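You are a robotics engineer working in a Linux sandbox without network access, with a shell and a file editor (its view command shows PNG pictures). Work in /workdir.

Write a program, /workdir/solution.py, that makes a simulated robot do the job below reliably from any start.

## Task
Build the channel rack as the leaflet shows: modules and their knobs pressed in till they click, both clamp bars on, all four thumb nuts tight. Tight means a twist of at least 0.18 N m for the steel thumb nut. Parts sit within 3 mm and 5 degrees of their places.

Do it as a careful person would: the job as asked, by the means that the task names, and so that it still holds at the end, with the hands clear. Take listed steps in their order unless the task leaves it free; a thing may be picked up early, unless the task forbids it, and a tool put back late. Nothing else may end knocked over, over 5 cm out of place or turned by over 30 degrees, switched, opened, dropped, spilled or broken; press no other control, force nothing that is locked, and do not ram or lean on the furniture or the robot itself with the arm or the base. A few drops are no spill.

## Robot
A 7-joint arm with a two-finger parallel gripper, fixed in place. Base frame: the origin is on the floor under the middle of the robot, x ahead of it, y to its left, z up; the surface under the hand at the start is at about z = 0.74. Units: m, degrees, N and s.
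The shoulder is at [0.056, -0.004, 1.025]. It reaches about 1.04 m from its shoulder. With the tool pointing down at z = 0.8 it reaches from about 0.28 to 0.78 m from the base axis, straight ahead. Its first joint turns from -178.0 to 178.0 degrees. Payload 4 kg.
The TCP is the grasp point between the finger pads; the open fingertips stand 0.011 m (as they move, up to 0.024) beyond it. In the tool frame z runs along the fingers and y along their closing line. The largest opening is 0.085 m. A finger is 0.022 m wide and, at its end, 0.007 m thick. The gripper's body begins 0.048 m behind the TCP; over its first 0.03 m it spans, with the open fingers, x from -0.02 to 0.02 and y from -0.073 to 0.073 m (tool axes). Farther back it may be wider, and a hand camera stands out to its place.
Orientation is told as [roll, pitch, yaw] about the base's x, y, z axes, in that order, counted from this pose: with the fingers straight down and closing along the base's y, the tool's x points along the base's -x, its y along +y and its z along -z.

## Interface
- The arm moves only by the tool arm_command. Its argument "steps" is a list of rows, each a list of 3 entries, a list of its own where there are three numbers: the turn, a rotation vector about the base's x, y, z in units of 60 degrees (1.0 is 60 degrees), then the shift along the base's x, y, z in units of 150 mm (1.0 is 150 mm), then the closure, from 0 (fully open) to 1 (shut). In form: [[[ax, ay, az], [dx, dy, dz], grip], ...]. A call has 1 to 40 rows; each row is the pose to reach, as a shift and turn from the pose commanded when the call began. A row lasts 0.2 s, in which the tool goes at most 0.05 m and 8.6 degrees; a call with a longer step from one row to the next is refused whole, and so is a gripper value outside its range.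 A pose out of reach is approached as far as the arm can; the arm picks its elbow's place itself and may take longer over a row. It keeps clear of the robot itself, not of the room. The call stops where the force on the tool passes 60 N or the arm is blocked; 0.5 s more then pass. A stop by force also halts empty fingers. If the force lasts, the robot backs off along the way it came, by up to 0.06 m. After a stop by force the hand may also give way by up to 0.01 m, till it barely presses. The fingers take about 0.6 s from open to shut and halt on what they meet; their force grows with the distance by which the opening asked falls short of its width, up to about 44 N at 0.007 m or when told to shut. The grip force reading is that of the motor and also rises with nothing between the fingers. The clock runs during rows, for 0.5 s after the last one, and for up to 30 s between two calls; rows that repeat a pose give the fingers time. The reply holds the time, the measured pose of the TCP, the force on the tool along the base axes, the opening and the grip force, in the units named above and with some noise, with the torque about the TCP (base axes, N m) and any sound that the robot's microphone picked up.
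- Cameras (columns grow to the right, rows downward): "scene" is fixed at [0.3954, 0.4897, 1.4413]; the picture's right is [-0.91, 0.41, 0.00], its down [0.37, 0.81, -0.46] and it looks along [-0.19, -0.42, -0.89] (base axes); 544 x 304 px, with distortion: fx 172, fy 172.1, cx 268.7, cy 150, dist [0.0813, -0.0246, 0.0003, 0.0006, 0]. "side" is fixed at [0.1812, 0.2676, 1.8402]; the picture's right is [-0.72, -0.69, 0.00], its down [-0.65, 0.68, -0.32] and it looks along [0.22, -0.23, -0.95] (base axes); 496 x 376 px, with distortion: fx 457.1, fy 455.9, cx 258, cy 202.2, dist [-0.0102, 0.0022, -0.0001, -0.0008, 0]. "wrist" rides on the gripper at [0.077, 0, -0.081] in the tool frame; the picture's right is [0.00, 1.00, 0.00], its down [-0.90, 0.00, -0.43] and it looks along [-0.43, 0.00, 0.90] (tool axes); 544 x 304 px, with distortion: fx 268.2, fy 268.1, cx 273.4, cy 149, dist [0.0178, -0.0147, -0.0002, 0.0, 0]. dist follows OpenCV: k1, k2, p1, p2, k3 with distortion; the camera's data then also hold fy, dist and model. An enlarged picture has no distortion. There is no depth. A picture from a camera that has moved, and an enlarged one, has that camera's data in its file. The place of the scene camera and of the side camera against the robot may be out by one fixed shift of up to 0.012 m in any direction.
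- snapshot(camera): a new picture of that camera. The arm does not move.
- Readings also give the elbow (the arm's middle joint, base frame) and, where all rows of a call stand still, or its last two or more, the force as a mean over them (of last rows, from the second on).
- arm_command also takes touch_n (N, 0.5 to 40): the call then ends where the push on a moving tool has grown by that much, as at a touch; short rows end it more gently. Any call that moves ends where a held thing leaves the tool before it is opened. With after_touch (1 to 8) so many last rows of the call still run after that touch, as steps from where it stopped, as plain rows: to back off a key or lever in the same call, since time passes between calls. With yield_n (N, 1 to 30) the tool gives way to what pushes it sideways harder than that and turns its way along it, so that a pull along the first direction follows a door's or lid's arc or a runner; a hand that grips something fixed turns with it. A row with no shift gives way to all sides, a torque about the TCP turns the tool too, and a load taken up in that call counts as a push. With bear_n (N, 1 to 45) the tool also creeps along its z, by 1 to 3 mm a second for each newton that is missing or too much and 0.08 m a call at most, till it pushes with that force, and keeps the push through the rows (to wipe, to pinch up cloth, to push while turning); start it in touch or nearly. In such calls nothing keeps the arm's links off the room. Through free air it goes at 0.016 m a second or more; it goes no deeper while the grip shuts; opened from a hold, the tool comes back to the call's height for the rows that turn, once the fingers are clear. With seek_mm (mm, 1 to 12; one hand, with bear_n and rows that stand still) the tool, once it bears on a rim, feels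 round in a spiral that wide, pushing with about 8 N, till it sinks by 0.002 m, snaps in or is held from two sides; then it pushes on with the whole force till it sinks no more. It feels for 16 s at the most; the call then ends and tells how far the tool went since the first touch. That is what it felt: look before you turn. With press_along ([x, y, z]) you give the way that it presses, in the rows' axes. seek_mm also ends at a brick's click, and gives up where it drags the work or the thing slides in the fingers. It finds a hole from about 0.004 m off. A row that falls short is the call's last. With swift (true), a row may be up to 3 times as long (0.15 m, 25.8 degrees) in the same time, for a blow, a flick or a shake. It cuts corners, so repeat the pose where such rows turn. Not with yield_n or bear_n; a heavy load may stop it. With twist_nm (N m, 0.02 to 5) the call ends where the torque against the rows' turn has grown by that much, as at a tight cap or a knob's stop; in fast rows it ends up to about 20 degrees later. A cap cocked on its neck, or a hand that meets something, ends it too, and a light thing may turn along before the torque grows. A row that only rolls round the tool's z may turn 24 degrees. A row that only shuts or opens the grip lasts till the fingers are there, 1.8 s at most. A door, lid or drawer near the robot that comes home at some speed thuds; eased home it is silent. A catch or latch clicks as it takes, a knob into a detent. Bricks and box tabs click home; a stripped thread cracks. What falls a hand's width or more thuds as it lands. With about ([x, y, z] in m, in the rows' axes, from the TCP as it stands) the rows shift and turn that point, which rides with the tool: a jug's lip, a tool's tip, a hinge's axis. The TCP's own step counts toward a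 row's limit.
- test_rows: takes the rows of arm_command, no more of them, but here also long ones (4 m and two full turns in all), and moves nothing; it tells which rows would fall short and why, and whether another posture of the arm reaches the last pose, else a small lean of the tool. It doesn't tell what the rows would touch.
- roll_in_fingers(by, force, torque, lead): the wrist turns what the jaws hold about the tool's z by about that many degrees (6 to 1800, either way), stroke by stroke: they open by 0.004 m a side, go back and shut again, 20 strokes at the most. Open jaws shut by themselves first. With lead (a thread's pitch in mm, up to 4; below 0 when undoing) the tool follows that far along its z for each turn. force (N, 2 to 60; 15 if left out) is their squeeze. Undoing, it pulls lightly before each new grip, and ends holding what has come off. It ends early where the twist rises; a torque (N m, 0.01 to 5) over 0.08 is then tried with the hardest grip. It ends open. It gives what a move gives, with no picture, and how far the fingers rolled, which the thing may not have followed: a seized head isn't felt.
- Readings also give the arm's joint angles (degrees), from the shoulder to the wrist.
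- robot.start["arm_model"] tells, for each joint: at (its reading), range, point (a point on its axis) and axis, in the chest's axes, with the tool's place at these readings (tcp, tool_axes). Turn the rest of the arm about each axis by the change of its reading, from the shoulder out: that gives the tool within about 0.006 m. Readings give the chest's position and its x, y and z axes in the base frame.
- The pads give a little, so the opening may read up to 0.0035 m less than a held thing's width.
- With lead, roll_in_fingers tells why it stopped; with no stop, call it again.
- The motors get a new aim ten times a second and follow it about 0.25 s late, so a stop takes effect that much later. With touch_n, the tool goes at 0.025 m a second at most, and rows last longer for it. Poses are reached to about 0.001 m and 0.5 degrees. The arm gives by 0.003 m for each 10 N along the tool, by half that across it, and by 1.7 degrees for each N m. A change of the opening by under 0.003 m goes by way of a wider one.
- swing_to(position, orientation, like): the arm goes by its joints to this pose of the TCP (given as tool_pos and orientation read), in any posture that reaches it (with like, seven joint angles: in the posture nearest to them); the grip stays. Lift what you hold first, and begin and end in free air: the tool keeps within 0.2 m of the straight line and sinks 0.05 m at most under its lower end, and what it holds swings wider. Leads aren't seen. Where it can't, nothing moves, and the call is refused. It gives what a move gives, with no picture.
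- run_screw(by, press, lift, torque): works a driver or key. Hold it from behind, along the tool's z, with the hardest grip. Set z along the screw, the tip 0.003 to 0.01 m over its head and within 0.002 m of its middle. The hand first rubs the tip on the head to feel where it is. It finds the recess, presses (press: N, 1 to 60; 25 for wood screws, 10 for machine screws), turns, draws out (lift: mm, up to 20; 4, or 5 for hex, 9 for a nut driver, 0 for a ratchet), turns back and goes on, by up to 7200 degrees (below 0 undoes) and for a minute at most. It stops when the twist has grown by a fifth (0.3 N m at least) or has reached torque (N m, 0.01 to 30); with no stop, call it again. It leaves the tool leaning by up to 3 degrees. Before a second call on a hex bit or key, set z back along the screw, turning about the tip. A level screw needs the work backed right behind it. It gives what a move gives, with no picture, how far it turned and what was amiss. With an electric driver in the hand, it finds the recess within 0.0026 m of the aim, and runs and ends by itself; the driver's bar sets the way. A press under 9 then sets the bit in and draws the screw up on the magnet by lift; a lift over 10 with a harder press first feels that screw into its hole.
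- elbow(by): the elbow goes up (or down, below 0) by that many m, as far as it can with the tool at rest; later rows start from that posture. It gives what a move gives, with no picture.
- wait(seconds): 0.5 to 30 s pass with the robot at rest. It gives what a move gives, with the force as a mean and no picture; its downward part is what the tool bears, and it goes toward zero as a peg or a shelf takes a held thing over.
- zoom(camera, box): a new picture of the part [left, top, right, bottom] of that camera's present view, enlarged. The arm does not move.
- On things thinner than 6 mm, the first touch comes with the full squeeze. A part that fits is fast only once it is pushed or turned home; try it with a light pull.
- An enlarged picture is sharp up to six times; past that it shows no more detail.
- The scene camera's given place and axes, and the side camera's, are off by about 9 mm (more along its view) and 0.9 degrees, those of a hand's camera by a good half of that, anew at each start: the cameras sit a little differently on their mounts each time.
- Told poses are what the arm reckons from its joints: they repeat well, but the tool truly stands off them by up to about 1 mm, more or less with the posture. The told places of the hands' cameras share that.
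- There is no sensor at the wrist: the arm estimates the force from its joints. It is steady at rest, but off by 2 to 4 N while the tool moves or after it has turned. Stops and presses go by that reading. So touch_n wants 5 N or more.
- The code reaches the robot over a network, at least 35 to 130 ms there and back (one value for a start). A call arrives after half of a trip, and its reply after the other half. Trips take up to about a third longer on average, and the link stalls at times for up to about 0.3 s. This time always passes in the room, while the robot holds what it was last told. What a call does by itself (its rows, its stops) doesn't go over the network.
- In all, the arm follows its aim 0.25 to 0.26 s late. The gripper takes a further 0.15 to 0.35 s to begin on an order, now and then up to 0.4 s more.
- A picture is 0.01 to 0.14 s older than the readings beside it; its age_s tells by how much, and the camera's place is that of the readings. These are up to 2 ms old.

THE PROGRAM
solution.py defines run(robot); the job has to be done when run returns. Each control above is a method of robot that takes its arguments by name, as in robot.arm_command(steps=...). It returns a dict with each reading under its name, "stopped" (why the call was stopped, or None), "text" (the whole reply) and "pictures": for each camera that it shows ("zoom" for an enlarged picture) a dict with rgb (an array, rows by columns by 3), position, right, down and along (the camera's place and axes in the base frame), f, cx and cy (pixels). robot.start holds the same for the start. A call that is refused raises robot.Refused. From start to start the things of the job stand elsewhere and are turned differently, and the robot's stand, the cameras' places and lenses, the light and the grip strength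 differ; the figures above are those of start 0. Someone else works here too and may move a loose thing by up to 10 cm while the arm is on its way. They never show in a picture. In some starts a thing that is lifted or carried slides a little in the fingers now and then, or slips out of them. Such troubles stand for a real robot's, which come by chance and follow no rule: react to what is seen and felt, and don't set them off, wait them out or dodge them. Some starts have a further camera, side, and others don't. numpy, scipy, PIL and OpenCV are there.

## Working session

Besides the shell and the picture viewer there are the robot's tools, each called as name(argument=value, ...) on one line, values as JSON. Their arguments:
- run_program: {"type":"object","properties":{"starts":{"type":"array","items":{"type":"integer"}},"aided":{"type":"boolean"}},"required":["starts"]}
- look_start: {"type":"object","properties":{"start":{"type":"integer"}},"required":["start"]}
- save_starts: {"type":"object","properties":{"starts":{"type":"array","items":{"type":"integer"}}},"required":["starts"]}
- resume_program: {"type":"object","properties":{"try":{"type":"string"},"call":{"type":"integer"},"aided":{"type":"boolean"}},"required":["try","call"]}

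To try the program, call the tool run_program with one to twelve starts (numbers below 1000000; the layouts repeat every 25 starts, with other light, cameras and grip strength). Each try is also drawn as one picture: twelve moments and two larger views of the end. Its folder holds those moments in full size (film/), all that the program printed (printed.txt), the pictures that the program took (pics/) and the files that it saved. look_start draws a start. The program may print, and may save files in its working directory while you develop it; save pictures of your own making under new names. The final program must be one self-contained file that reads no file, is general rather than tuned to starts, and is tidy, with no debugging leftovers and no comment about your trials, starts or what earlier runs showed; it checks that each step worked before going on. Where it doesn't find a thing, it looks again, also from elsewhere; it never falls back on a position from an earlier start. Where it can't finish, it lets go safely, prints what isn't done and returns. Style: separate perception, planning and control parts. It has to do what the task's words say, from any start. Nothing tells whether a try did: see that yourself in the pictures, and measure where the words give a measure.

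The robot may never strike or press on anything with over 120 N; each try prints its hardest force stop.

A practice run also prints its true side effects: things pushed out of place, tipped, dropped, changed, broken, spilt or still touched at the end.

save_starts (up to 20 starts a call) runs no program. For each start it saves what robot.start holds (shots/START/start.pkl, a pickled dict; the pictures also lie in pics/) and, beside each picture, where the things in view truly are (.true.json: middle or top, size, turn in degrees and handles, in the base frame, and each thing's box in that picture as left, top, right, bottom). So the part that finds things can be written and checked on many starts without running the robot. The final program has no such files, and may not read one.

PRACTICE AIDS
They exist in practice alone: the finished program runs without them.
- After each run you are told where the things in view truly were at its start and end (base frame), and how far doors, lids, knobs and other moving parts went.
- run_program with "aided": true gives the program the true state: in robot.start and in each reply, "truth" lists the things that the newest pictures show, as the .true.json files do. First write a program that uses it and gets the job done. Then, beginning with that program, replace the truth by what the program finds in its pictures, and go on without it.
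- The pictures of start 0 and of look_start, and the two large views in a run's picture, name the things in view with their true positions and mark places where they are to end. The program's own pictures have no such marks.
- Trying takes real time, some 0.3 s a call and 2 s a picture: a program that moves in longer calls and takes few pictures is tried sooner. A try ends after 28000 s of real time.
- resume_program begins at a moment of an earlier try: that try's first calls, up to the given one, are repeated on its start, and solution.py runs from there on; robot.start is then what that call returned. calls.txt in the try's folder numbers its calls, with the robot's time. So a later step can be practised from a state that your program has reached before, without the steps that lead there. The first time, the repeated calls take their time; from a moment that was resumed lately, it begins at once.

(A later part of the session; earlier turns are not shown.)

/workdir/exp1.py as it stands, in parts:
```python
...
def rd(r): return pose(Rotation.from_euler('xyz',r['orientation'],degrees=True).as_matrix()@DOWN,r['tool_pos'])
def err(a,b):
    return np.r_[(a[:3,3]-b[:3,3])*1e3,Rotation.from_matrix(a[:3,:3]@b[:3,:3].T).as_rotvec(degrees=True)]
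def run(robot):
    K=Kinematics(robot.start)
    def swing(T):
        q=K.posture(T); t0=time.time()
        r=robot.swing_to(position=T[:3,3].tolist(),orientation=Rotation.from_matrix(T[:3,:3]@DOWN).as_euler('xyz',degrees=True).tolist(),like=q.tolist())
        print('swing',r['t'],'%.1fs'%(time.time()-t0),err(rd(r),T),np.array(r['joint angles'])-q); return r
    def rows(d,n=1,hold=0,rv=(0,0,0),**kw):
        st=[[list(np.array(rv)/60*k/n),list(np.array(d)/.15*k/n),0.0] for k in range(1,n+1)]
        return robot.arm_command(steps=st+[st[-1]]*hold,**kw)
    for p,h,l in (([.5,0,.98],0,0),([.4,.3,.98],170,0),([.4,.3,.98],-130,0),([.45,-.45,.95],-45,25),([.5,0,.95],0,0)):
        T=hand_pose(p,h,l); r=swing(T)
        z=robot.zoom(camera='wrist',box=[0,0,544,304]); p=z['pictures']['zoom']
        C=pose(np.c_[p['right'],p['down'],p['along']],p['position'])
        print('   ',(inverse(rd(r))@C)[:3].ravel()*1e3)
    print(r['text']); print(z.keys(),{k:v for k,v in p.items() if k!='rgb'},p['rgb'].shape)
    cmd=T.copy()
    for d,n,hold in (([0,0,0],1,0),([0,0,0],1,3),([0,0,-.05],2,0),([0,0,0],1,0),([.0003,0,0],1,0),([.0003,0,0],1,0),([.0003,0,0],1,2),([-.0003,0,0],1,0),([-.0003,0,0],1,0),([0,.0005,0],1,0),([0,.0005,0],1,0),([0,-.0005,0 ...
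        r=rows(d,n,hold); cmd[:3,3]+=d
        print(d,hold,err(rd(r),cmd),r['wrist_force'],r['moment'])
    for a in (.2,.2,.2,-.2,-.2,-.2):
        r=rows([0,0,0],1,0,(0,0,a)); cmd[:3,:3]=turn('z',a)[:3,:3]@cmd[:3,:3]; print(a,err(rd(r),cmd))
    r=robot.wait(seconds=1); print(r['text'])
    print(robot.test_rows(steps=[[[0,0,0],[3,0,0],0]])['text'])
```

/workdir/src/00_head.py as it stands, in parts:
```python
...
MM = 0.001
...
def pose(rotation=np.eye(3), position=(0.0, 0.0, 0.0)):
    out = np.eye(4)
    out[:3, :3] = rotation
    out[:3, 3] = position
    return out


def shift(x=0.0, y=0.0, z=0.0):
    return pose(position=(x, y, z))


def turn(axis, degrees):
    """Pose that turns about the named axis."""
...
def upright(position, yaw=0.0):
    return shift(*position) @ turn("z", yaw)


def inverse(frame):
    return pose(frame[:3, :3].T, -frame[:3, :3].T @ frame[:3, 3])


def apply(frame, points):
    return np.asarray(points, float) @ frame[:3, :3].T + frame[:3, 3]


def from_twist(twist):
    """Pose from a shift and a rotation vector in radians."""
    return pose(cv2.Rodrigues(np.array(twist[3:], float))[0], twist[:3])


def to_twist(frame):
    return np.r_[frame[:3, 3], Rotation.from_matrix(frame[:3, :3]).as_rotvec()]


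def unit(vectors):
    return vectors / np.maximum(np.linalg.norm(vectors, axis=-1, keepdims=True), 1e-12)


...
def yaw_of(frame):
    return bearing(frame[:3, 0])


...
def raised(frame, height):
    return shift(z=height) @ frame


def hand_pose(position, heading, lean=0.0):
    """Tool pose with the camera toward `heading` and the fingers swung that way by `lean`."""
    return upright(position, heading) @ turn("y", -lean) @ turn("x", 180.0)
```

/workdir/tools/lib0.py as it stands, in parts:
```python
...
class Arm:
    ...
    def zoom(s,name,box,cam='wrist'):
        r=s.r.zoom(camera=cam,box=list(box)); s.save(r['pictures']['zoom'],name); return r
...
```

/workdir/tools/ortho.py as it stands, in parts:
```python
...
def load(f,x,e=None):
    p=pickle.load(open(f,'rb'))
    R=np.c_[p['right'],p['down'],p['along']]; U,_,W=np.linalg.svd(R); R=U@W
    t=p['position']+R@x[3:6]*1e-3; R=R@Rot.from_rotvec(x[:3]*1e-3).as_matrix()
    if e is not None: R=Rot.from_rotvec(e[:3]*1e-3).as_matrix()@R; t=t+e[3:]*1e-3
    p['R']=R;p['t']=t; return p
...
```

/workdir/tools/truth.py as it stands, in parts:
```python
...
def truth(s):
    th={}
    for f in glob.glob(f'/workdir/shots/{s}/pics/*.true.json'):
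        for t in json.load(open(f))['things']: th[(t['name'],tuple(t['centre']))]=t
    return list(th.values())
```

```bash
cd /workdir; d=$(ls -d runs/* | tail -1); head -c 3200 $d/printed.txt
```

```text
swing 7.4 4.0s [ 0.1  0.3  0.  -0.  -0.1 -0.3] [-1.19  0.02 -1.8   0.04  0.7  -0.07 -0.99]
    [  -0.96 -902.57 -430.48   76.24 1000.02   -1.17    0.45   -0.6    -0.9  -430.48  902.55  -81.47]
swing 14.8 5.6s [ 0.3   0.4  -0.4  -0.08  0.12  0.  ] [ 0.95  0.05  1.4  -0.17 -0.6   0.11  0.56]
    [  -1.78 -902.36 -430.92   77.71 1000.     -1.85   -0.3     0.4    -0.45 -430.87  902.45  -81.47]
swing 30.4 10.4s [ 0.1   0.3  -0.4   0.14  0.01  0.3 ] [ 1.04  0.08  1.5   0.06 -0.77 -0.04  1.06]
    [  -0.74 -902.8  -430.07   76.85 1000.1    -0.55   -0.64    0.82    0.35 -430.13  902.75  -81.43]
swing 40.0 6.9s [-0.6   0.1  -0.1  -0.01 -0.13 -0.26] [ 0.14 -0.07  0.2   0.26 -0.14 -0.26 -0.09]
    [  -0.29 -902.94 -429.77   76.17 1000.     -0.75    0.83   -0.32   -1.11 -429.82  902.96  -81.59]
swing 43.2 2.0s [ 0.   0.7  0.  -0.2 -0.   0. ] [-0.09 -0.   -0.4  -0.01  0.4   0.01 -0.49]
    [  -0.2  -902.8  -430.1    76.5  1000.     -0.1    -0.45   -0.42    0.39 -430.1   902.8   -81.4 ]
t: 43.2
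tool_pos: [0.5, 0.0007, 0.95]
orientation: [0.2, 0.0, -180.0]
wrist_force: [-1.9, -2.9, -1.0]
moment: [0.53, -0.1, 0.09]
gripper_width: 0.0853
grasp_force: 0.0
joint angles: [-0.3, 23.1, -0.4, 95.9, 0.4, 61.0, -0.3]
elbow: [0.2249, -0.006, 1.4119]
chest position: [0.0001, 0.0, 1.0249]
chest axes: [[1.0, 0.0001, 0.0], [-0.0001, 1.0, 0.0], [0.0, 0.0, 1.0]]
dict_keys(['stopped', 'text', '1.00 times; it has an f, cx and cy of its own', 'pictures']) {'position': array([0.58, 0.  , 1.03]), 'right': array([-0., -1.,  0.]), 'down': array([-0.9 ,  0.  ,  0.43]), 'along': array([-0.43, -0.  , -0.9 ]), 'f': 267.3, 'cx': 273.3, 'cy': 150.8, 'age_s': 0.035} (307, 544, 3)
[0, 0, 0] 0 [ 0.1  0.  -0.3 -0.1  0.  -0. ] [-2.0, -2.7, 0.0] [0.56, 0.0, 0.21]
[0, 0, 0] 3 [ 0.1  0.  -0.2 -0.1  0.  -0. ] [-1.9, -2.3, -0.2] [0.52, 0.08, 0.23]
[0, 0, -0.05] 0 [-0.5  0.1 -0.8 -0.1  0.1  0. ] [-1.3, -0.6, -1.6] [0.29, 0.25, -0.03]
[0, 0, 0] 0 [-0.4  0.4 -0.1 -0.1  0.  -0. ] [-0.2, -1.2, -1.2] [0.41, 0.51, 0.06]
[0.0003, 0, 0] 0 [ 0.4 -0.1 -0.2 -0.1  0.  -0. ] [-1.2, -1.7, -1.4] [0.54, 0.3, 0.09]
[0.0003, 0, 0] 0 [ 0.1  0.  -0.2 -0.1  0.  -0. ] [-1.2, -1.5, -1.5] [0.48, 0.3, 0.07]
[0.0003, 0, 0] 2 [-0.2  0.  -0.2 -0.1  0.  -0. ] [-1.3, -1.7, -0.8] [0.47, 0.2, 0.05]
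[-0.0003, 0, 0] 0 [ 0.1 -0.1 -0.2 -0.1  0.  -0. ] [-1.2, -1.6, -1.0] [0.42, 0.23, 0.04]
[-0.0003, 0, 0] 0 [ 0.4  0.  -0.2 -0.1  0.  -0. ] [-1.2, -1.4, -0.9] [0.4, 0.26, 0.03]
[0, 0.0005, 0] 0 [ 0.4 -0.6 -0.2 -0.1  0.  -0. ] [-0.9, -1.5, -0.6] [0.42, 0.31, 0.03]
[0, 0.0005, 0] 0 [-0.2  0.5  0.  -0.1  0.  -0. ] [-1.1, -1.4, -0.7] [0.41, 0.24, 0.1]
[0, -0.0005, 0] 0 [-0.2  0.9  0.1 -0.1  0.  -0. ] [-1.0, -1.6, -0.7] [0.43, 0.23, 0.02]
[0, 0, -0.01] 0 [ 0.1 -0.2  0.1 -0.1  0.1  0. ] [-2.4, -1.6, 0.7] [0.47, 0.01, 0.09]
[0, 0, -0.01] 0 [-0.3  0.  -0.1 -0.1  0.1  0. ] [-1.4, -1.4, -0.4] [0.38, 0.27, 0.0]
[0, 0, 0.02] 1 [ 0.1  0.   0.  -0.1  0.  -0. ] [-2.8, -2.2, -2.3] [0.64, -0.03, 0.06]
[0.03, 0.02, 0] 1 [ 0.3  0.2 -0.3 -0.2  0.1  0. ] [-3.6, -1.9, -1.3] [0.55, -0.19, 0.08]
[0, 0, 0] 1 [ 0.1  0.  -0.1 -0.1  0.  -0. ] [-3.0, -1.9, -1.3] [0.44, -0.07, 0.06]
0.2 [ 0.1  0.  -0.2 -0.1 -0.  -0.2]
0.2 [ 0.1  0.  -0.2 -0.1 -0.   0.1]
0.2 [ 0.1  0
```

```bash
cd /workdir && python3 - <<'E'
s=open('exp1.py').read()
i=s.index("    for p,h,l in (")
s=s[:i]+'''
    M=pose(np.array([[0,-.9026,-.4305],[1,0,0],[0,-.4305,.9026]]),[.077,0,-.0813])
    def cam():
        p=robot.zoom(camera='wrist',box=[200,100,300,156])['pictures']['zoom']
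        return pose(np.c_[p['right'],p['down'],p['along']],p['position'])@inverse(M)
    for p,h,l in (([.5,0,.98],0,0),([.45,-.3,.9],-45,0),([.7,0,.92],0,0)):
        T=hand_pose(p,h,l); r=swing(T)
        for k in range(4):
            print('  cam ',err(cam(),T)); r=robot.wait(seconds=1); print('  tool',err(rd(r),T))
        T=raised(T,-.02); r=rows([0,0,-.02],1,1);  print(' rows ',err(rd(r),T))
        for k in range(3):
            print('  cam ',err(cam(),T)); r=robot.wait(seconds=.5); print('  tool',err(rd(r),T))
'''
open('exp1.py','w').write(s)
E
cat src/00_head.py src/30_kin.py exp1.py > solution.py
```

```text
(no output)
```

run_program(starts=[0])

```text
start 0: the program ran to its end; ended at 49 s after 48 calls; force stops 0; side effects: none; picture: runs/009_start0/film.png
truly, at the start (base frame, m): rack case middle [0.483, -0.044, 0.785], turned -91.0 degrees; clamp bar middle [0.319, -0.05, 0.761], turned -90.0 degrees; clamp bar middle [0.369, -0.05, 0.761], turned -90.0 degrees; white power module middle [0.501, -0.333, 0.781], turned -14.0 degrees; red preamp module middle [0.378, 0.207, 0.781], turned -90.0 degrees; yellow gate module middle [0.54, 0.28, 0.781], turned -90.0 degrees; blue equaliser module middle [0.516, 0.449, 0.777], turned 88.0 degrees; orange compressor module middle [0.662, 0.207, 0.78], turned 96.0 degrees; purple delay module middle [0.617, 0.103, 0.777], turned 179.0 degrees; green output module middle [0.378, 0.332, 0.781], turned 127.0 degrees; red knob middle [0.45, -0.484, 0.753], turned -99.0 degrees; yellow knob middle [0.267, -0.332, 0.749], turned 17.0 degrees; blue knob middle [0.397, -0.551, 0.749], turned 27.0 degrees; orange knob middle [0.488, -0.556, 0.749], turned 32.0 degrees; purple knob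 middle [0.303, -0.541, 0.749], turned -107.0 degrees; green knob middle [0.686, -0.319, 0.749], turned -1.0 degrees
truly, at the end (base frame, m): rack case middle [0.483, -0.044, 0.785], turned -91.0 degrees; clamp bar middle [0.319, -0.05, 0.761], turned -90.0 degrees; clamp bar middle [0.369, -0.05, 0.761], turned -90.0 degrees; white power module middle [0.501, -0.333, 0.781], turned -14.0 degrees; red preamp module middle [0.378, 0.207, 0.781], turned -90.0 degrees; yellow gate module middle [0.54, 0.28, 0.781], turned -90.0 degrees; blue equaliser module middle [0.516, 0.449, 0.777], turned 88.0 degrees; orange compressor module middle [0.662, 0.207, 0.78], turned 96.0 degrees; purple delay module middle [0.617, 0.103, 0.777], turned 179.0 degrees; green output module middle [0.378, 0.332, 0.781], turned 127.0 degrees; red knob middle [0.45, -0.484, 0.753], turned -99.0 degrees; yellow knob middle [0.267, -0.332, 0.749], turned 17.0 degrees; blue knob middle [0.397, -0.551, 0.749], turned 27.0 degrees; orange knob middle [0.488, -0.556, 0.749], turned 32.0 degrees; purple knob middle [0.303, -0.541, 0.749], turned -107.0 degrees; green knob middle [0.686, -0.319, 0.749], turned -1.0 degrees
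swing 7.3 5.6s [-0.4 -0.2  0.4 -0.  -0.1 -0.1] [-0.99 -0.08 -1.4   0.04  0.6  -0.07 -0.59]
  cam  [-1.07  0.36  0.47 -0.01 -0.09 -0.2 ]
  tool [-0.3 -0.3  0.3 -0.  -0.1 -0.2]
  cam  [-0.97  0.28  0.39 -0.01 -0.09 -0.22]
  tool [-0.3 -0.3  0.3 -0.  -0.1 -0.2]
  cam  [-0.97  0.29  0.39 -0.   -0.09 -0.22]
  tool [-0.3 -0.3  0.4 -0.  -0.1 -0.2]
  cam  [-0.96  0.28  0.49 -0.01 -0.09 -0.22]
  tool [-0.3 -0.3  0.4 -0.  -0.1 -0.2]
 rows  [-0.4 -0.3  0.3 -0.  -0.1 -0.2]
  cam  [-0.79  0.3   0.29  0.02 -0.08 -0.21]
  tool [-0.3 -0.3  0.5 -0.  -0.1 -0.2]
  cam  [-0.76  0.3   0.46  0.02 -0.1  -0.21]
  tool [-0.3 -0.3  0.5 -0.  -0.1 -0.2]
  cam  [-0.76  0.3   0.47  0.02 -0.1  -0.21]
  tool [-0.3 -0.3  0.5 -0.  -0.1 -0.2]
swing 21.9 1.5s [-0.5  -0.2  -0.1   0.21 -0.07 -0.2 ] [ 0.16 -0.    0.5  -0.03 -0.5   0.13  0.35]
  cam  [-1.05  0.38 -0.31  0.19 -0.09 -0.28]
  tool [-0.4   0.    0.1   0.14 -0.   -0.2 ]
  cam  [-0.94  0.78 -0.23  0.15 -0.07 -0.23]
  tool [-0.4   0.    0.1   0.14 -0.   -0.2 ]
  cam  [-0.93  0.78 -0.23  0.15 -0.07 -0.23]
  tool [-0.4   0.    0.1   0.14 -0.   -0.2 ]
  cam  [-0.93  0.78 -0.23  0.15 -0.07 -0.24]
  tool [-0.4   0.    0.1   0.14 -0.   -0.2 ]
 rows  [-0.3   0.1   0.1   0.14 -0.   -0.2 ]
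  cam  [-0.67  0.92 -0.06  0.18 -0.03 -0.23]
  tool [-0.2   0.    0.4   0.14 -0.   -0.2 ]
  cam  [-0.64  0.88  0.19  0.16 -0.06 -0.23]
  tool [-0.2   0.1   0.3   0.14 -0.   -0.2 ]
  cam  [-0.64  0.9   0.1   0.16 -0.06 -0.23]
  tool [-0.3   0.1   0.3   0.14 -0.   -0.2 ]
swing 36.8 2.2s [ 0.5  0.7 -0.2 -0.1  0.1 -0.2] [ 0.25  0.2   0.2  -0.31  0.    0.3  -0.33]
  cam  [-0.97  1.23 -0.85 -0.12  0.12 -0.29]
  tool [-0.1  0.5  0.1 -0.1  0.  -0.3]
  cam  [-0.9   0.8  -0.   -0.08 -0.   -0.31]
  tool [-0.1  0.5  0.1 -0.1  0.  -0.3]
  cam  [-0.9   0.8  -0.   -0.08 -0.   -0.31]
  tool [-0.1  0.5  0.1 -0.1  0.  -0.3]
  cam  [-0.9   0.79 -0.   -0.08 -0.   -0.31]
  tool [-0.1  0.4  0.1 -0.1  0.  -0.3]
 rows  [-0.2 -0.7  0.2 -0.1  0.1 -0.3]
  cam  [-0.93  0.44  0.03 -0.07  0.02 -0.33]
  tool [-0.4 -0.4  0.5 -0.1  0.  -0.3]
  cam  [-0.89  0.42  0.4  -0.08 -0.01 -0.32]
  tool [-0.4 -0.4  0.5 -0.1  0.  -0.3]
  cam  [-0.89  0.52  0.4  -0.08 -0.01 -0.32]
  tool [-0.4 -0.4  0.5 -0.1  0.  -0.3]
```

```bash
cd /workdir && cat > src/10_parts.py <<'E'
# ======================================================================================
# Drawings of the parts and of the hand
# ======================================================================================
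# Rack frame: middle of its top face, x along the row as read from the front, y to the back.
# A module's frame is the middle of its face plate, y toward the label. Knobs, bars and nuts have
# theirs in the middle of the top face.

LEAFLET_ORDER = ("white", "red", "yellow", "blue", "orange", "purple", "green")
KNOB_COLOURS = LEAFLET_ORDER[1:]

RACK = np.array([354.0, 144.0, 63.0]) * MM
SLOT = np.array([38.0, 101.0]) * MM
SLOT_PITCH = 42 * MM
STUD_AT = np.array([162.0, 60.0]) * MM
STUD_RADIUS, STUD_HEIGHT = 3 * MM, 27 * MM
COLLAR_RADIUS, COLLAR_HEIGHT = 8 * MM, 3.5 * MM

PLATE = np.array([41.0, 128.0, 3.0]) * MM
MODULE_BODY = np.array([37.0, 100.0]) * MM
MODULE_HEIGHT = 53 * MM
HANDLE = np.array([12.0, 24.0, 22.0]) * MM
HANDLE_Y = -34 * MM
SHAFT_Y, SHAFT_RADIUS, SHAFT_HEIGHT = 18 * MM, 3 * MM, 13 * MM

KNOB_RADIUS, KNOB_FACE_RADIUS, KNOB_CAP_RADIUS, KNOB_HEIGHT = 10 * MM, 8.5 * MM, 5 * MM, 18 * MM
BAR = np.array([348.0, 16.0, 10.0]) * MM
BAR_HOLE_RADIUS = 4.2 * MM
BAR_REST_HEIGHT = 26 * MM
NUT_RADIUS, NUT_HOLE_RADIUS, NUT_HEIGHT = 13 * MM, 3.4 * MM, 12 * MM

FULL_OPENING = 85.3 * MM
FINGER_HALF_WIDTH = 11 * MM
CAMERA_MOUNT = shift(0.077, 0.0, -0.0812) @ turn("y", -25.5) @ turn("z", 90.0)


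def slot_x(index):
    return (index - 3) * SLOT_PITCH


def fingertip(opening):
    """How far the fingertips stand beyond the grasp point; the linkage swings them out as they shut."""
    return float(np.sqrt(0.0575 ** 2 - (0.037 - (FULL_OPENING - opening) / 2) ** 2)) - 0.033


def finger_blocks(opening):
    """Boxes (low corner, high corner) in the tool frame that enclose both fingers."""
    tip, half = fingertip(opening), opening / 2
    one = [((-0.011, half, tip - 0.018), (0.011, half + 0.0072, tip)),
           ((-0.011, half, tip - 0.038), (0.011, half + 0.0135, tip - 0.018)),
           ((-0.0145, half + 0.002, tip - 0.050), (0.0145, half + 0.022, tip - 0.038)),
           ((-0.020, 0.006 + half / 2, -0.075), (0.020, half + 0.040 - half / 5, tip - 0.047))]
    other = [((low[0], -high[1], low[2]), (high[0], -low[1], high[2])) for low, high in one]
    return np.array(one + other)


def corners(low, high):
    return np.array(list(itertools.product(*zip(low, high))))


# An outline is an array with a point and the edge's direction there in each row.


def line(a, b, step=2 * MM):
    a, b = np.array(a, float), np.array(b, float)
    count = max(2, int(np.linalg.norm(b - a) / step))
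    where = (np.arange(count)[:, None] + 0.5) / count
    return np.c_[a + where * (b - a), np.tile(unit(b - a), (count, 1))]


def rectangle(width, depth, x=0.0, y=0.0, z=0.0, step=2 * MM, trim=1.5 * MM):
    w, d = width / 2, depth / 2
    return np.vstack([line((x - w + trim, y + s * d, z), (x + w - trim, y + s * d, z), step) for s in (-1, 1)]
                     + [line((x + s * w, y - d + trim, z), (x + s * w, y + d - trim, z), step) for s in (-1, 1)])


def circle(radius, x=0.0, y=0.0, z=0.0, count=40):
    angle = np.linspace(0, 2 * np.pi, count, endpoint=False)
    c, s, o = np.cos(angle), np.sin(angle), np.zeros(count)
    return np.c_[x + radius * c, y + radius * s, z + o, -s, c, o]


def facing(outline, eye, centre=(0.0, 0.0)):
    """The rows of a closed level outline whose outer side is turned to the eye."""
    normal = np.c_[outline[:, 4], -outline[:, 3]]
    normal *= np.sign(np.sum(normal * (outline[:, :2] - centre), axis=1))[:, None]
    return np.sum(normal * (eye[:2] - outline[:, :2]), axis=1) > 0


def flanks(radius, x, y, low, high, eye, step=1 * MM):
    """The two sides of an upright cylinder as the eye sees them."""
    toward = eye[:2] - (x, y)
    if np.linalg.norm(toward) < 0.2 * abs(eye[2] - high):
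        return np.zeros((0, 6))
    side = radius * unit(np.array([-toward[1], toward[0]]))
    return np.vstack([line((x + s * side[0], y + s * side[1], low), (x + s * side[0], y + s * side[1], high), step)
                      for s in (-1, 1)])


def hidden(points, eye, low, high):
    """Which points a box hides from the eye."""
    ray = eye - points
    ray = np.where(np.abs(ray) < 1e-9, 1e-9, ray)
    a, b = (np.array(low) - points) / ray, (np.array(high) - points) / ray
    enter, leave = np.minimum(a, b).max(axis=1), np.maximum(a, b).min(axis=1)
    return (enter < leave) & (leave > 1e-3) & (enter < 1.0)


def plate_outline(eye):
    return rectangle(*PLATE[:2])


def module_outline(eye):
    top, bottom = rectangle(*PLATE[:2]), rectangle(*PLATE[:2], z=-PLATE[2])
    edges = np.vstack([top, bottom[facing(bottom, eye)]])
    low, high = np.array([-7 * MM, HANDLE_Y - 13 * MM, 0.0]), np.array([7 * MM, HANDLE_Y + 13 * MM, HANDLE[2] + MM])
    return edges[~hidden(edges[:, :3], eye, low, high)]


def handle_outline(eye):
    return rectangle(*(HANDLE[:2] - 0.6 * MM), y=HANDLE_Y, z=HANDLE[2] - 0.3 * MM, step=1 * MM)


def knob_outline(eye):
    rim = circle(KNOB_RADIUS, z=-1.5 * MM)
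    return np.vstack([circle(KNOB_CAP_RADIUS), circle(KNOB_FACE_RADIUS, count=24), rim[~facing(rim, eye)],
                      flanks(KNOB_RADIUS, 0.0, 0.0, -KNOB_HEIGHT, -2 * MM, eye, 2 * MM)])


def nut_outline(eye):
    return np.vstack([circle(NUT_HOLE_RADIUS, count=32), circle(NUT_RADIUS, count=48),
                      flanks(NUT_RADIUS, 0.0, 0.0, -NUT_HEIGHT, 0.0, eye, 2 * MM)])


def bar_outline(eye):
    ends = [line((s * BAR[0] / 2, -6.5 * MM, 0), (s * BAR[0] / 2, 6.5 * MM, 0), 1 * MM) for s in (-1, 1)]
    holes = [circle(BAR_HOLE_RADIUS, x=s * STUD_AT[0], count=28) for s in (-1, 1)]
    return np.vstack([rectangle(*BAR[:2], step=4 * MM)] + ends + holes)


def rack_outline(filled=(), bars=()):
    """Outline of the rack with modules in the given slots and bars on the given sides (-1 is the front)."""
    case = [rectangle(*RACK[:2], step=3 * MM)]
    case += [rectangle(*SLOT, x=slot_x(i), step=3 * MM) for i in range(7) if i not in filled]
    case += [circle(COLLAR_RADIUS, sx * STUD_AT[0], sy * STUD_AT[1], COLLAR_HEIGHT, 24)
             for sx in (-1, 1) for sy in (-1, 1) if sy not in bars]
    case += [rectangle(*PLATE[:2], x=slot_x(i), z=PLATE[2], step=6 * MM) for i in filled]
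    edges = np.vstack(case)
    covers = [((-BAR[0] / 2, s * STUD_AT[1] - BAR[1] / 2, 0.0), (BAR[0] / 2, s * STUD_AT[1] + BAR[1] / 2, 14 * MM))
              for s in bars]

    def outline(eye):
        seen = np.ones(len(edges), bool)
        for low, high in covers:
            seen &= ~hidden(edges[:, :3], eye, low, high)
        return edges[seen]
    return outline


E
cat > src/20_vision.py <<'E'
# ======================================================================================
# Perception
# ======================================================================================


class View:
    """One undistorted picture of the hand camera, with the hand's pose when it was taken."""

    def __init__(self, picture, opening, correction=None):
        axes = np.c_[picture["right"], picture["down"], picture["along"]]
        self.told = pose(Rotation.from_matrix(axes).as_matrix(), picture["position"])
        self.tool = self.told @ inverse(CAMERA_MOUNT)
        self.rgb = np.ascontiguousarray(picture["rgb"], np.float32)
        self.f, self.centre = float(picture["f"]), np.array([picture["cx"], picture["cy"]], float)
        self.opening = opening
        self.calibrate(correction)

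    def calibrate(self, correction):
        """Applies the camera's true seat on its mount and masks the fingers."""
        self.camera = self.told if correction is None else self.told @ correction
        self.eye = self.camera[:3, 3]
        self.clear = np.ones(self.rgb.shape[:2], np.uint8)
        margin = 9 * MM if correction is None else 1.2 * MM
        for low, high in finger_blocks(self.opening):
            self.cover(self.tool, low - margin, high + margin)

    def cover(self, frame, low, high):
        """Masks what a box hides."""
        pixels, depth = self.project(apply(frame, corners(low, high)))
        if depth.min() > 0.005:
            cv2.fillConvexPoly(self.clear, cv2.convexHull(np.clip(pixels, -2e4, 2e4).astype(np.int32)), 0)

    def project(self, points):
        local = (np.asarray(points) - self.eye) @ self.camera[:3, :3]
        depth = local[..., 2]
        return self.centre + self.f * local[..., :2] / np.maximum(depth, 1e-3)[..., None], depth

    def sample(self, pixels, image=None):
        """Colours at the given pixels (rows by columns by 2) and whether they are in clear view."""
        grid = np.clip(pixels, -1e4, 1e4).astype(np.float32)
        colours = cv2.remap(self.rgb if image is None else image, grid, None, cv2.INTER_LINEAR,
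                            borderMode=cv2.BORDER_REPLICATE)
        return colours, cv2.remap(self.clear, grid, None, cv2.INTER_NEAREST) > 0

    def colours(self, frame, points):
        """Colours of those points of a frame that are in clear view."""
        colours, clear = self.sample(self.project(apply(frame, points))[0][None])
        return colours[clear]

    def pixel_size(self, point):
        return float(max(self.project(point)[1], 0.02)) / self.f

    def rectify(self, frame, half_x, half_y, cell):
        """The picture laid onto the frame's xy plane; rows run along y and the middle is its origin."""
        xs = np.arange(-round(half_x / cell), round(half_x / cell) + 1) * cell
        ys = np.arange(-round(half_y / cell), round(half_y / cell) + 1) * cell
        plane = frame[:3, 3] + xs[None, :, None] * frame[:3, 0] + ys[:, None, None] * frame[:3, 1]
        blur = 0.45 * cell / self.pixel_size(frame[:3, 3])
        image = cv2.GaussianBlur(self.rgb, (0, 0), blur) if blur > 0.5 else self.rgb
        pixels, depth = self.project(plane)
        colours, clear = self.sample(pixels, image)
        return colours, clear & (depth > 0.02)


def edge_field(image, clear):
    """Per cell, the edge's direction as a doubled-angle vector whose length saturates at 1."""
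    smooth = cv2.GaussianBlur(image, (0, 0), 0.7)
    gx, gy = cv2.Sobel(smooth, cv2.CV_32F, 1, 0) / 8, cv2.Sobel(smooth, cv2.CV_32F, 0, 1) / 8
    xx, yy, xy = (gx * gx).sum(axis=2), (gy * gy).sum(axis=2), (gx * gy).sum(axis=2)
    inner = cv2.erode(clear.astype(np.uint8), np.ones((3, 3), np.uint8)) > 0
    grain = np.median((xx + yy)[inner]) if inner.any() else 0.0
    weight = inner / (xx + yy + np.clip(12.0 * grain, 16.0, 150.0))
    return np.dstack([(xx - yy) * weight, 2 * xy * weight]).astype(np.float32)


def match_scores(edges, outline, eye, cell):
    """How well the outline, shifted to each cell, lies on edges of its own direction (-1 to 1)."""
    def flatten(points):
        return eye[:2] + (points[:, :2] - eye[:2]) * (eye[2] / (eye[2] - points[:, 2]))[:, None]

    spots = flatten(outline[:, :3])
    along = flatten(outline[:, :3] + 1e-4 * outline[:, 3:]) - spots
    doubled = 2 * np.arctan2(along[:, 1], along[:, 0]) + np.pi
    reach = np.ceil(np.abs(spots).max(axis=0) / cell).astype(int) + 1
    kernel = np.zeros((2 * reach[1] + 2, 2 * reach[0] + 2, 2), np.float32)
    place = spots / cell + reach
    base = np.floor(place).astype(int)
    for offset in itertools.product((0, 1), repeat=2):
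        share = np.prod(1 - np.abs(place - base - offset), axis=1) / len(spots)
        np.add.at(kernel, (base[:, 1] + offset[1], base[:, 0] + offset[0]),
                  share[:, None] * np.c_[np.cos(doubled), np.sin(doubled)])
    return sum(cv2.filter2D(edges[..., k], -1, kernel[..., k], anchor=tuple(int(r) for r in reach),
                            borderType=cv2.BORDER_CONSTANT) for k in (0, 1))


def search(view, shape, guess, radius, yaws=(0.0,), cell=None, count=1, spacing=20 * MM):
    """The best places of a shape in the guess's plane, as (score, pose), best first."""
    eye = apply(inverse(guess), view.eye)
    radius = np.broadcast_to(radius, 2)
    outlines = []
    for yaw in yaws:
        spin = turn("z", yaw)
        outline = shape(apply(inverse(spin), eye))
        outlines.append(np.c_[apply(spin, outline[:, :3]), apply(spin, outline[:, 3:])])
    half = np.abs(np.vstack(outlines)[:, :2]).max(axis=0) + 6 * MM + radius
    cell = cell or max(0.9 * view.pixel_size(guess[:3, 3]), half.max() / 220, 0.3 * MM)
    edges = edge_field(*view.rectify(guess, half[0], half[1], cell))
    best, best_yaw = np.full(edges.shape[:2], -1.0, np.float32), np.zeros(edges.shape[:2], np.float32)
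    for yaw, outline in zip(yaws, outlines):
        scores = match_scores(edges, outline, eye, cell)
        best_yaw[scores > best] = yaw
        best = np.maximum(best, scores)
    ys, xs = (np.indices(best.shape) - np.array(best.shape)[:, None, None] // 2) * cell
    best[(np.abs(xs) > radius[0] + cell / 2) | (np.abs(ys) > radius[1] + cell / 2)] = -1.0
    found = []
    for _ in range(count):
        at = np.unravel_index(np.argmax(best), best.shape)
        found.append((float(best[at]), guess @ upright((xs[at], ys[at], 0.0), float(best_yaw[at]))))
        best[np.hypot(xs - xs[at], ys - ys[at]) < spacing] = -1.0
    return found


@dataclass
class Fit:
    """A fitted pose, the share of the visible outline that lies on edges, and the pictures' information."""
    pose: np.ndarray
    support: float
    seen: float
    information: np.ndarray


def edge_offsets(view, outline, frame, reach):
    """For each visible outline point: the offset to the nearest edge, its weight and its Jacobian."""
    points = apply(frame, outline[:, :3])
    pixels, depth = view.project(points)
    along = view.project(points + 1e-4 * outline[:, 3:] @ frame[:3, :3].T)[0] - pixels
    along = unit(along)
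    normal = np.c_[-along[:, 1], along[:, 0]]
    size = np.maximum(depth, 0.02) / view.f
    span = max(3, int(np.ceil(reach / np.median(size)))) + 3
    steps = np.arange(-span, span + 1.0)
    grid = pixels[:, None] + steps[None, :, None] * normal[:, None]
    strips = [view.sample(grid + side * along[:, None]) for side in (-1.5, 0.0, 1.5)]
    visible = strips[1][1][:, span - 3:span + 4].all(axis=1) & (depth > 0.02)
    slope = cv2.filter2D(sum(strip for strip, _ in strips) / 3, -1, np.array([[-1, -2.5, 0, 2.5, 1]], np.float32) / 9,
                         borderType=cv2.BORDER_REPLICATE)
    strength = np.linalg.norm(slope, axis=2) * strips[1][1]
    left, middle, right = strength[:, :-2], strength[:, 1:-1], strength[:, 2:]
    peak = (middle >= left) & (middle > right) & (middle > 3.0)
    where = steps[1:-1] + 0.5 * (left - right) / np.minimum(left - 2 * middle + right, -1e-6)
    width = np.maximum(reach / size, 1.2)[:, None]
    merit = peak * np.sqrt(middle) * np.exp(-0.5 * np.minimum((where / width) ** 2, 50.0)) * (np.abs(where) < 2 * width)
    rows, chosen = np.arange(len(points)), merit.argmax(axis=1)
    contrast = middle[rows, chosen]
    weight = (merit[rows, chosen] > 0) * contrast / (contrast + 8.0)

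    slant = np.sum(normal * (pixels - view.centre), axis=1) / view.f
    push = (np.c_[normal, -slant] @ view.camera[:3, :3].T @ frame[:3, :3]) / size[:, None]
    jacobian = np.c_[push, np.cross(outline[:, :3], push)]
    offset = np.where(weight > 0, where[rows, chosen], 0.0)
    return offset[visible], weight[visible], jacobian[visible], size[visible]


def fit_pose(views, shape, start, spread, prior=None, reaches=(1.5 * MM, 0.8 * MM, 0.5 * MM, 0.35 * MM)):
    """Refines a pose on the edges in the pictures.

    `spread` tells how far it may differ from `prior`: x, y, z in mm and three turns in degrees.
    """
    prior = start if prior is None else prior
    stiffness = np.diag(1 / np.r_[np.array(spread[:3]) * MM, np.radians(spread[3:])] ** 2)
    frame, support, seen, information = start, 0.0, 0.0, np.zeros((6, 6))
    for reach in reaches:
        outlines = [shape(apply(inverse(frame), view.eye)) for view in views]
        parts = [edge_offsets(view, outline, frame, reach) for view, outline in zip(views, outlines)]
        offset, weight, jacobian, size = (np.concatenate(column) for column in zip(*parts))
        if len(offset) < 8:
            return Fit(frame, 0.0, 0.0, np.zeros((6, 6)))
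        scale = np.maximum(0.5 * reach / size, 0.5)
        noise = np.maximum(0.4 * MM / size, 1.0)
        drift, step = to_twist(inverse(prior) @ frame), np.zeros(6)
        for _ in range(5):
            trust = weight / (1 + ((offset - jacobian @ step) / scale) ** 2) / noise ** 2
            information = jacobian.T @ (jacobian * trust[:, None])
            step = np.linalg.solve(information + stiffness, jacobian.T @ (trust * offset) - stiffness @ drift)
        frame = frame @ from_twist(step)
        support = float(np.mean((weight > 0) & (np.abs(offset - jacobian @ step) < noise)))
        seen = len(offset) / max(len(outline) for outline in outlines)
    return Fit(frame, support, seen, information)


def calibrate_hand_camera(views, fits):
    """The camera's seat on its mount and the rack's pose, from fits of the rack in several views."""
    slack = np.diag(np.r_[[0.4 * MM] * 3, [0.0015] * 3] ** 2)
    seen = [inverse(view.camera) @ fit.pose for view, fit in zip(views, fits)]
    whiteners = [np.linalg.cholesky(np.linalg.inv(4 * np.linalg.inv(fit.information) + slack)).T for fit in fits]
    first = upright(fits[0].pose[:3, 3], yaw_of(fits[0].pose))

    def unpack(x):
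        return from_twist(x[:6] * 1e-3), first @ from_twist(np.r_[x[6:9], 0.0, 0.0, x[9]] * 1e-3)

    def misfit(x):
        correction, rack = unpack(x)
        return np.concatenate([whiten @ to_twist(inverse(view.told @ correction @ local) @ rack)
                               for view, local, whiten in zip(views, seen, whiteners)] + [x[:3] / 6.0, x[3:6] / 12.0])

    solution = least_squares(misfit, np.zeros(10), loss="soft_l1", f_scale=2.0)
    return *unpack(solution.x), float(np.sqrt(np.mean(solution.fun ** 2)))


E
cat > tools/dev.py <<'E'
import glob,pickle,sys,time,os,re
exec(compile(''.join(open(f).read() for f in sorted(glob.glob('/workdir/src/*.py'))),'solution','exec'))
np.set_printoptions(precision=2,suppress=True,linewidth=200)
def pv(T): return np.r_[T[:3,3]*1e3,Rotation.from_matrix(T[:3,:3]).as_euler('xyz',degrees=True)]
def draw(view,shape=None,T=None,im=None,col=(0,255,0),k=1):
    if im is None:
        im=view.rgb.clip(0,255).astype(np.uint8)[:,:,::-1].copy()
        cs,_=cv2.findContours(1-view.clear,cv2.RETR_LIST,cv2.CHAIN_APPROX_NONE)
        cv2.drawContours(im,cs,-1,(255,0,255),1)
        if k!=1: im=cv2.resize(im,None,fx=k,fy=k,interpolation=cv2.INTER_CUBIC)
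    if shape is not None:
        o=shape(apply(inverse(T),view.eye)); px,_=view.project(apply(T,o[:,:3]))
        for u,v in (px+.5)*k-.5:
            if 0<=u<im.shape[1]-1 and 0<=v<im.shape[0]-1: im[int(round(v)),int(round(u))]=col
    return im
def sheet(ims,cols,out='/workdir/view/a.png'):
    H=max(i.shape[0] for i in ims);W=max(i.shape[1] for i in ims)
    ims=[cv2.copyMakeBorder(i,0,H-i.shape[0],0,W-i.shape[1],0) for i in ims]
    while len(ims)%cols: ims.append(ims[0]*0)
    cv2.imwrite(out,np.vstack([np.hstack(ims[i:i+cols]) for i in range(0,len(ims),cols)]))
def label(im,t): cv2.putText(im,str(t),(3,14),0,0.5,(0,0,0),3); cv2.putText(im,str(t),(3,14),0,0.5,(0,255,255),1); return im
E
cat > /tmp/a.py <<'E'
exec(open('/workdir/tools/dev.py').read())
d='/workdir/runs/006_start0'
R0=upright([.483,-.044,.803],-91); shape=rack_outline()
firsts=[];fits=[];allv=[]
for k in range(11):
    vs=[View(pickle.load(open(f'{d}/v{k}_{j}.pkl','rb')),.0853) for j in range(4)]
    t=time.time()
    c=[search(v,shape,R0,.02,np.arange(-2,2.1,1),cell=.001)[0] for v in vs]; sc,T=max(c,key=lambda x:x[0])
    f=fit_pose(vs,shape,T,(20,20,10,1.5,1.5,3),reaches=(.003,.002,.0015,.0008,.0005,.00035))
    print(k,round(sc,2),pv(f.pose),round(f.support,2),round(f.seen,2),round(time.time()-t,2)); firsts.append(vs[0]); fits.append(f); allv.append(vs)
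C,R,rms=calibrate_hand_camera(firsts,fits); print(to_twist(C)*1e3,pv(R),rms)
print('sift',pickle.load(open(d+'/ba.pkl','rb'))[0])
for vs in allv:
    for v in vs: v.calibrate(C)
    f=fit_pose(vs,shape,R,(5,5,3,.5,.5,1)); print(pv(inverse(R)@f.pose),round(f.support,2))
    # residual per edge family
    out=[]
    for nm,o in dict(L=line((-.177,-.06,0),(-.177,.06,0)),Rr=line((.177,.06,0),(.177,-.06,0)),F=line((.15,-.072,0),(-.15,-.072,0)),B=line((-.15,.072,0),(.15,.072,0)),
        sl=np.vstack([line((slot_x(i)-.019,-.045,0),(slot_x(i)-.019,.045,0)) for i in range(7)]),sr=np.vstack([line((slot_x(i)+.019,.045,0),(slot_x(i)+.019,-.045,0)) for i in range(7)]),
        sf=np.vstack([line((slot_x(i)+.015,-.0505,0),(slot_x(i)-.015,-.0505,0)) for i in range(7)]),sb=np.vstack([line((slot_x(i)-.015,.0505,0),(slot_x(i)+.015,.0505,0)) for i in range(7)])).items():
        o_,w,J,s=(np.concatenate(c) for c in zip(*[edge_offsets(v,o,f.pose,.001) for v in vs]))
        out.append(f'{nm} {np.median((o_*s)[w>0])*1e3:+.2f}' if (w>0).sum()>5 else f'{nm}   -  ')
    print('      ',*out)
pickle.dump(C,open('/tmp/C0.pkl','wb'))
ims=[draw(View(pickle.load(open(f'/workdir/runs/007_start0/g{g}.pkl','rb')),w,C)) for g,w in ((0,.0853),(50,.0424),(75,.0212),(100,0))]
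sheet(ims,2)
E
python3 /tmp/a.py
```

```text
0 0.29 [477.71 -46.57 800.94  -0.34  -0.59 -91.79] 0.88 0.86 0.37
1 0.23 [478.69 -48.78 803.37   0.76  -0.52 -91.51] 0.82 0.8 0.32
2 0.21 [481.77 -49.82 802.4    0.51  -0.36 -91.78] 0.88 0.85 0.3
3 0.28 [486.29 -48.55 803.6    0.49   0.38 -91.51] 0.89 0.83 0.32
4 0.23 [488.06 -45.   803.64   0.17   0.75 -91.48] 0.81 0.8 0.33
5 0.22 [486.71 -44.68 801.23   0.39   0.58 -91.72] 0.87 0.8 0.32
6 0.24 [487.63 -42.26 800.93   0.3    0.45 -91.66] 0.9 0.88 0.33
7 0.25 [484.59 -39.1  801.12   0.02   0.32 -91.65] 0.91 0.84 0.33
8 0.19 [481.99 -37.7  803.27  -0.77   0.24 -91.41] 0.82 0.87 0.32
9 0.23 [477.81 -39.36 801.27  -0.1   -0.05 -91.67] 0.85 0.83 0.32
10 0.29 [476.21 -41.04 803.81  -0.27  -0.59 -91.44] 0.81 0.83 0.32
[-3.99  5.08 -0.63 -4.11 13.81 -9.89] [481.75 -43.9  804.61   0.     0.   -90.85] 0.7135273609162089
sift [-2.64 13.52  0.35 -4.12  5.72 -1.21]
[-0.45  0.4  -0.28 -0.25  0.03 -0.02] 0.89
       L -0.11 Rr -0.12 F +0.22 B +0.13 sl -0.04 sr -0.02 sf -0.77 sb -0.04
[-0.46 -0.04  0.1   0.16  0.06 -0.  ] 0.81
       L -0.05 Rr -0.02 F -0.29 B -0.07 sl -0.06 sr -0.12 sf -0.58 sb -0.56
[ 0.54 -0.04  1.05  0.04 -0.14 -0.08] 0.88
       L -0.09 Rr   -   F +0.10 B +0.03 sl +0.13 sr -0.03 sf -0.18 sb -0.49
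[ 0.14  0.18  0.19 -0.23  0.06 -0.03] 0.88
       L -0.01 Rr -0.13 F +0.53 B -0.05 sl -0.12 sr -0.21 sf -0.63 sb -0.42
[ 0.45  0.2  -0.15 -0.09 -0.05 -0.05] 0.74
       L +0.02 Rr +0.49 F +0.56 B +0.02 sl -0.16 sr -0.09 sf -0.71 sb -0.47
[ 0.17 -0.21 -0.13  0.1   0.08 -0.01] 0.85
       L -0.11 Rr +0.02 F +0.24 B +0.09 sl +0.01 sr -0.03 sf +0.07 sb -0.94
[-0.18  0.11 -0.22  0.07 -0.03  0.04] 0.91
       L -0.14 Rr -0.15 F +0.02 B +0.14 sl +0.03 sr +0.04 sf +0.01 sb -1.16
[-0.24 -0.03 -0.13 -0.19 -0.06  0.05] 0.87
       L -0.06 Rr +0.11 F +0.15 B +0.65 sl +0.05 sr +0.03 sf -0.27 sb -0.28
[-0.01  0.28 -0.12 -0.04  0.01  0.07] 0.81
       L   -   Rr +0.10 F -0.19 B -0.03 sl -0.15 sr -0.05 sf -0.69 sb -0.42
[-0.01 -0.17 -0.34 -0.2  -0.22 -0.11] 0.89
       L -0.06 Rr -0.00 F +0.59 B +0.09 sl -0.03 sr +0.02 sf -0.39 sb -0.11
[ 0.18 -0.12  0.32  0.25 -0.02  0.06] 0.81
       L -0.13 Rr +0.33 F -0.12 B -0.06 sl -0.14 sr -0.15 sf -0.51 sb -0.55
```

View /workdir/view/a.png

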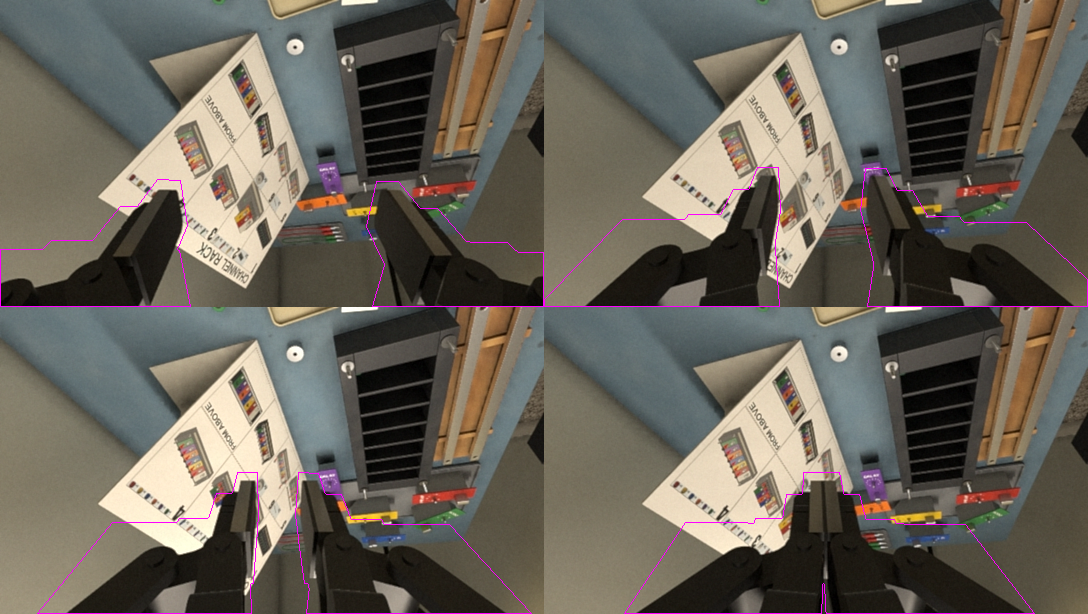

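```bash
cd /workdir && sed -i 's/RACK = np.array(\[354.0, 144.0, 63.0\])/RACK = np.array([354.0, 144.0, 64.0])/; s/SLOT = np.array(\[38.0, 101.0\])/SLOT = np.array([38.0, 102.0])/; s/3 \* MM, 27 \* MM/3 * MM, 26 * MM/; s/8 \* MM, 3.5 \* MM/8 * MM, 3 * MM/' src/10_parts.py && cat > /tmp/a.py <<'E'
exec(open('/workdir/tools/dev.py').read())
sys.path.insert(0,'/workdir/tools'); from truth import truth
im=np.zeros((500,1400,3),np.uint8); px=lambda p:(int(700+p[0]*900),int(300-p[1]*900))
A={'module':[],'knob':[],'bar':[]}
col=dict(white=(255,255,255),red=(0,0,255),yellow=(0,255,255),blue=(255,80,0),orange=(0,140,255),purple=(200,0,160),green=(0,200,0),rack=(120,120,120),clamp=(200,200,200))
tiles=[]
for s in range(25):
    T=truth(s); r=[t for t in T if t['name']=='rack case'][0]; R=upright(r['centre'],r['yaw'])
    for t in T:
        p=apply(inverse(R),t['centre']); k=t['name'].split()[-1]
        if k in A: A[k].append(p); cv2.circle(im,px(p),{'module':6,'knob':3,'bar':2}[k],col[t['name'].split()[0]],1 if k=='module' else -1)
    cv2.drawMarker(im,px(apply(inverse(R),[.06,0,0])*[1,.3,1]),(90,90,90))
cv2.rectangle(im,px((-.177,.072)),px((.177,-.072)),(120,120,120))
for k,v in A.items(): print(k,np.min(v,0)*1e3,np.max(v,0)*1e3)
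cv2.imwrite('/workdir/view/a.png',im)
E
python3 /tmp/a.py
```

```text
module [-548.07 -242.53   -8.  ] [506.3  174.59  -3.  ]
knob [   1.41 -277.6   -36.  ] [527.5  273.98 -32.  ]
bar [ -28.99 -228.11  -24.  ] [  25.66 -111.02  -24.  ]
```

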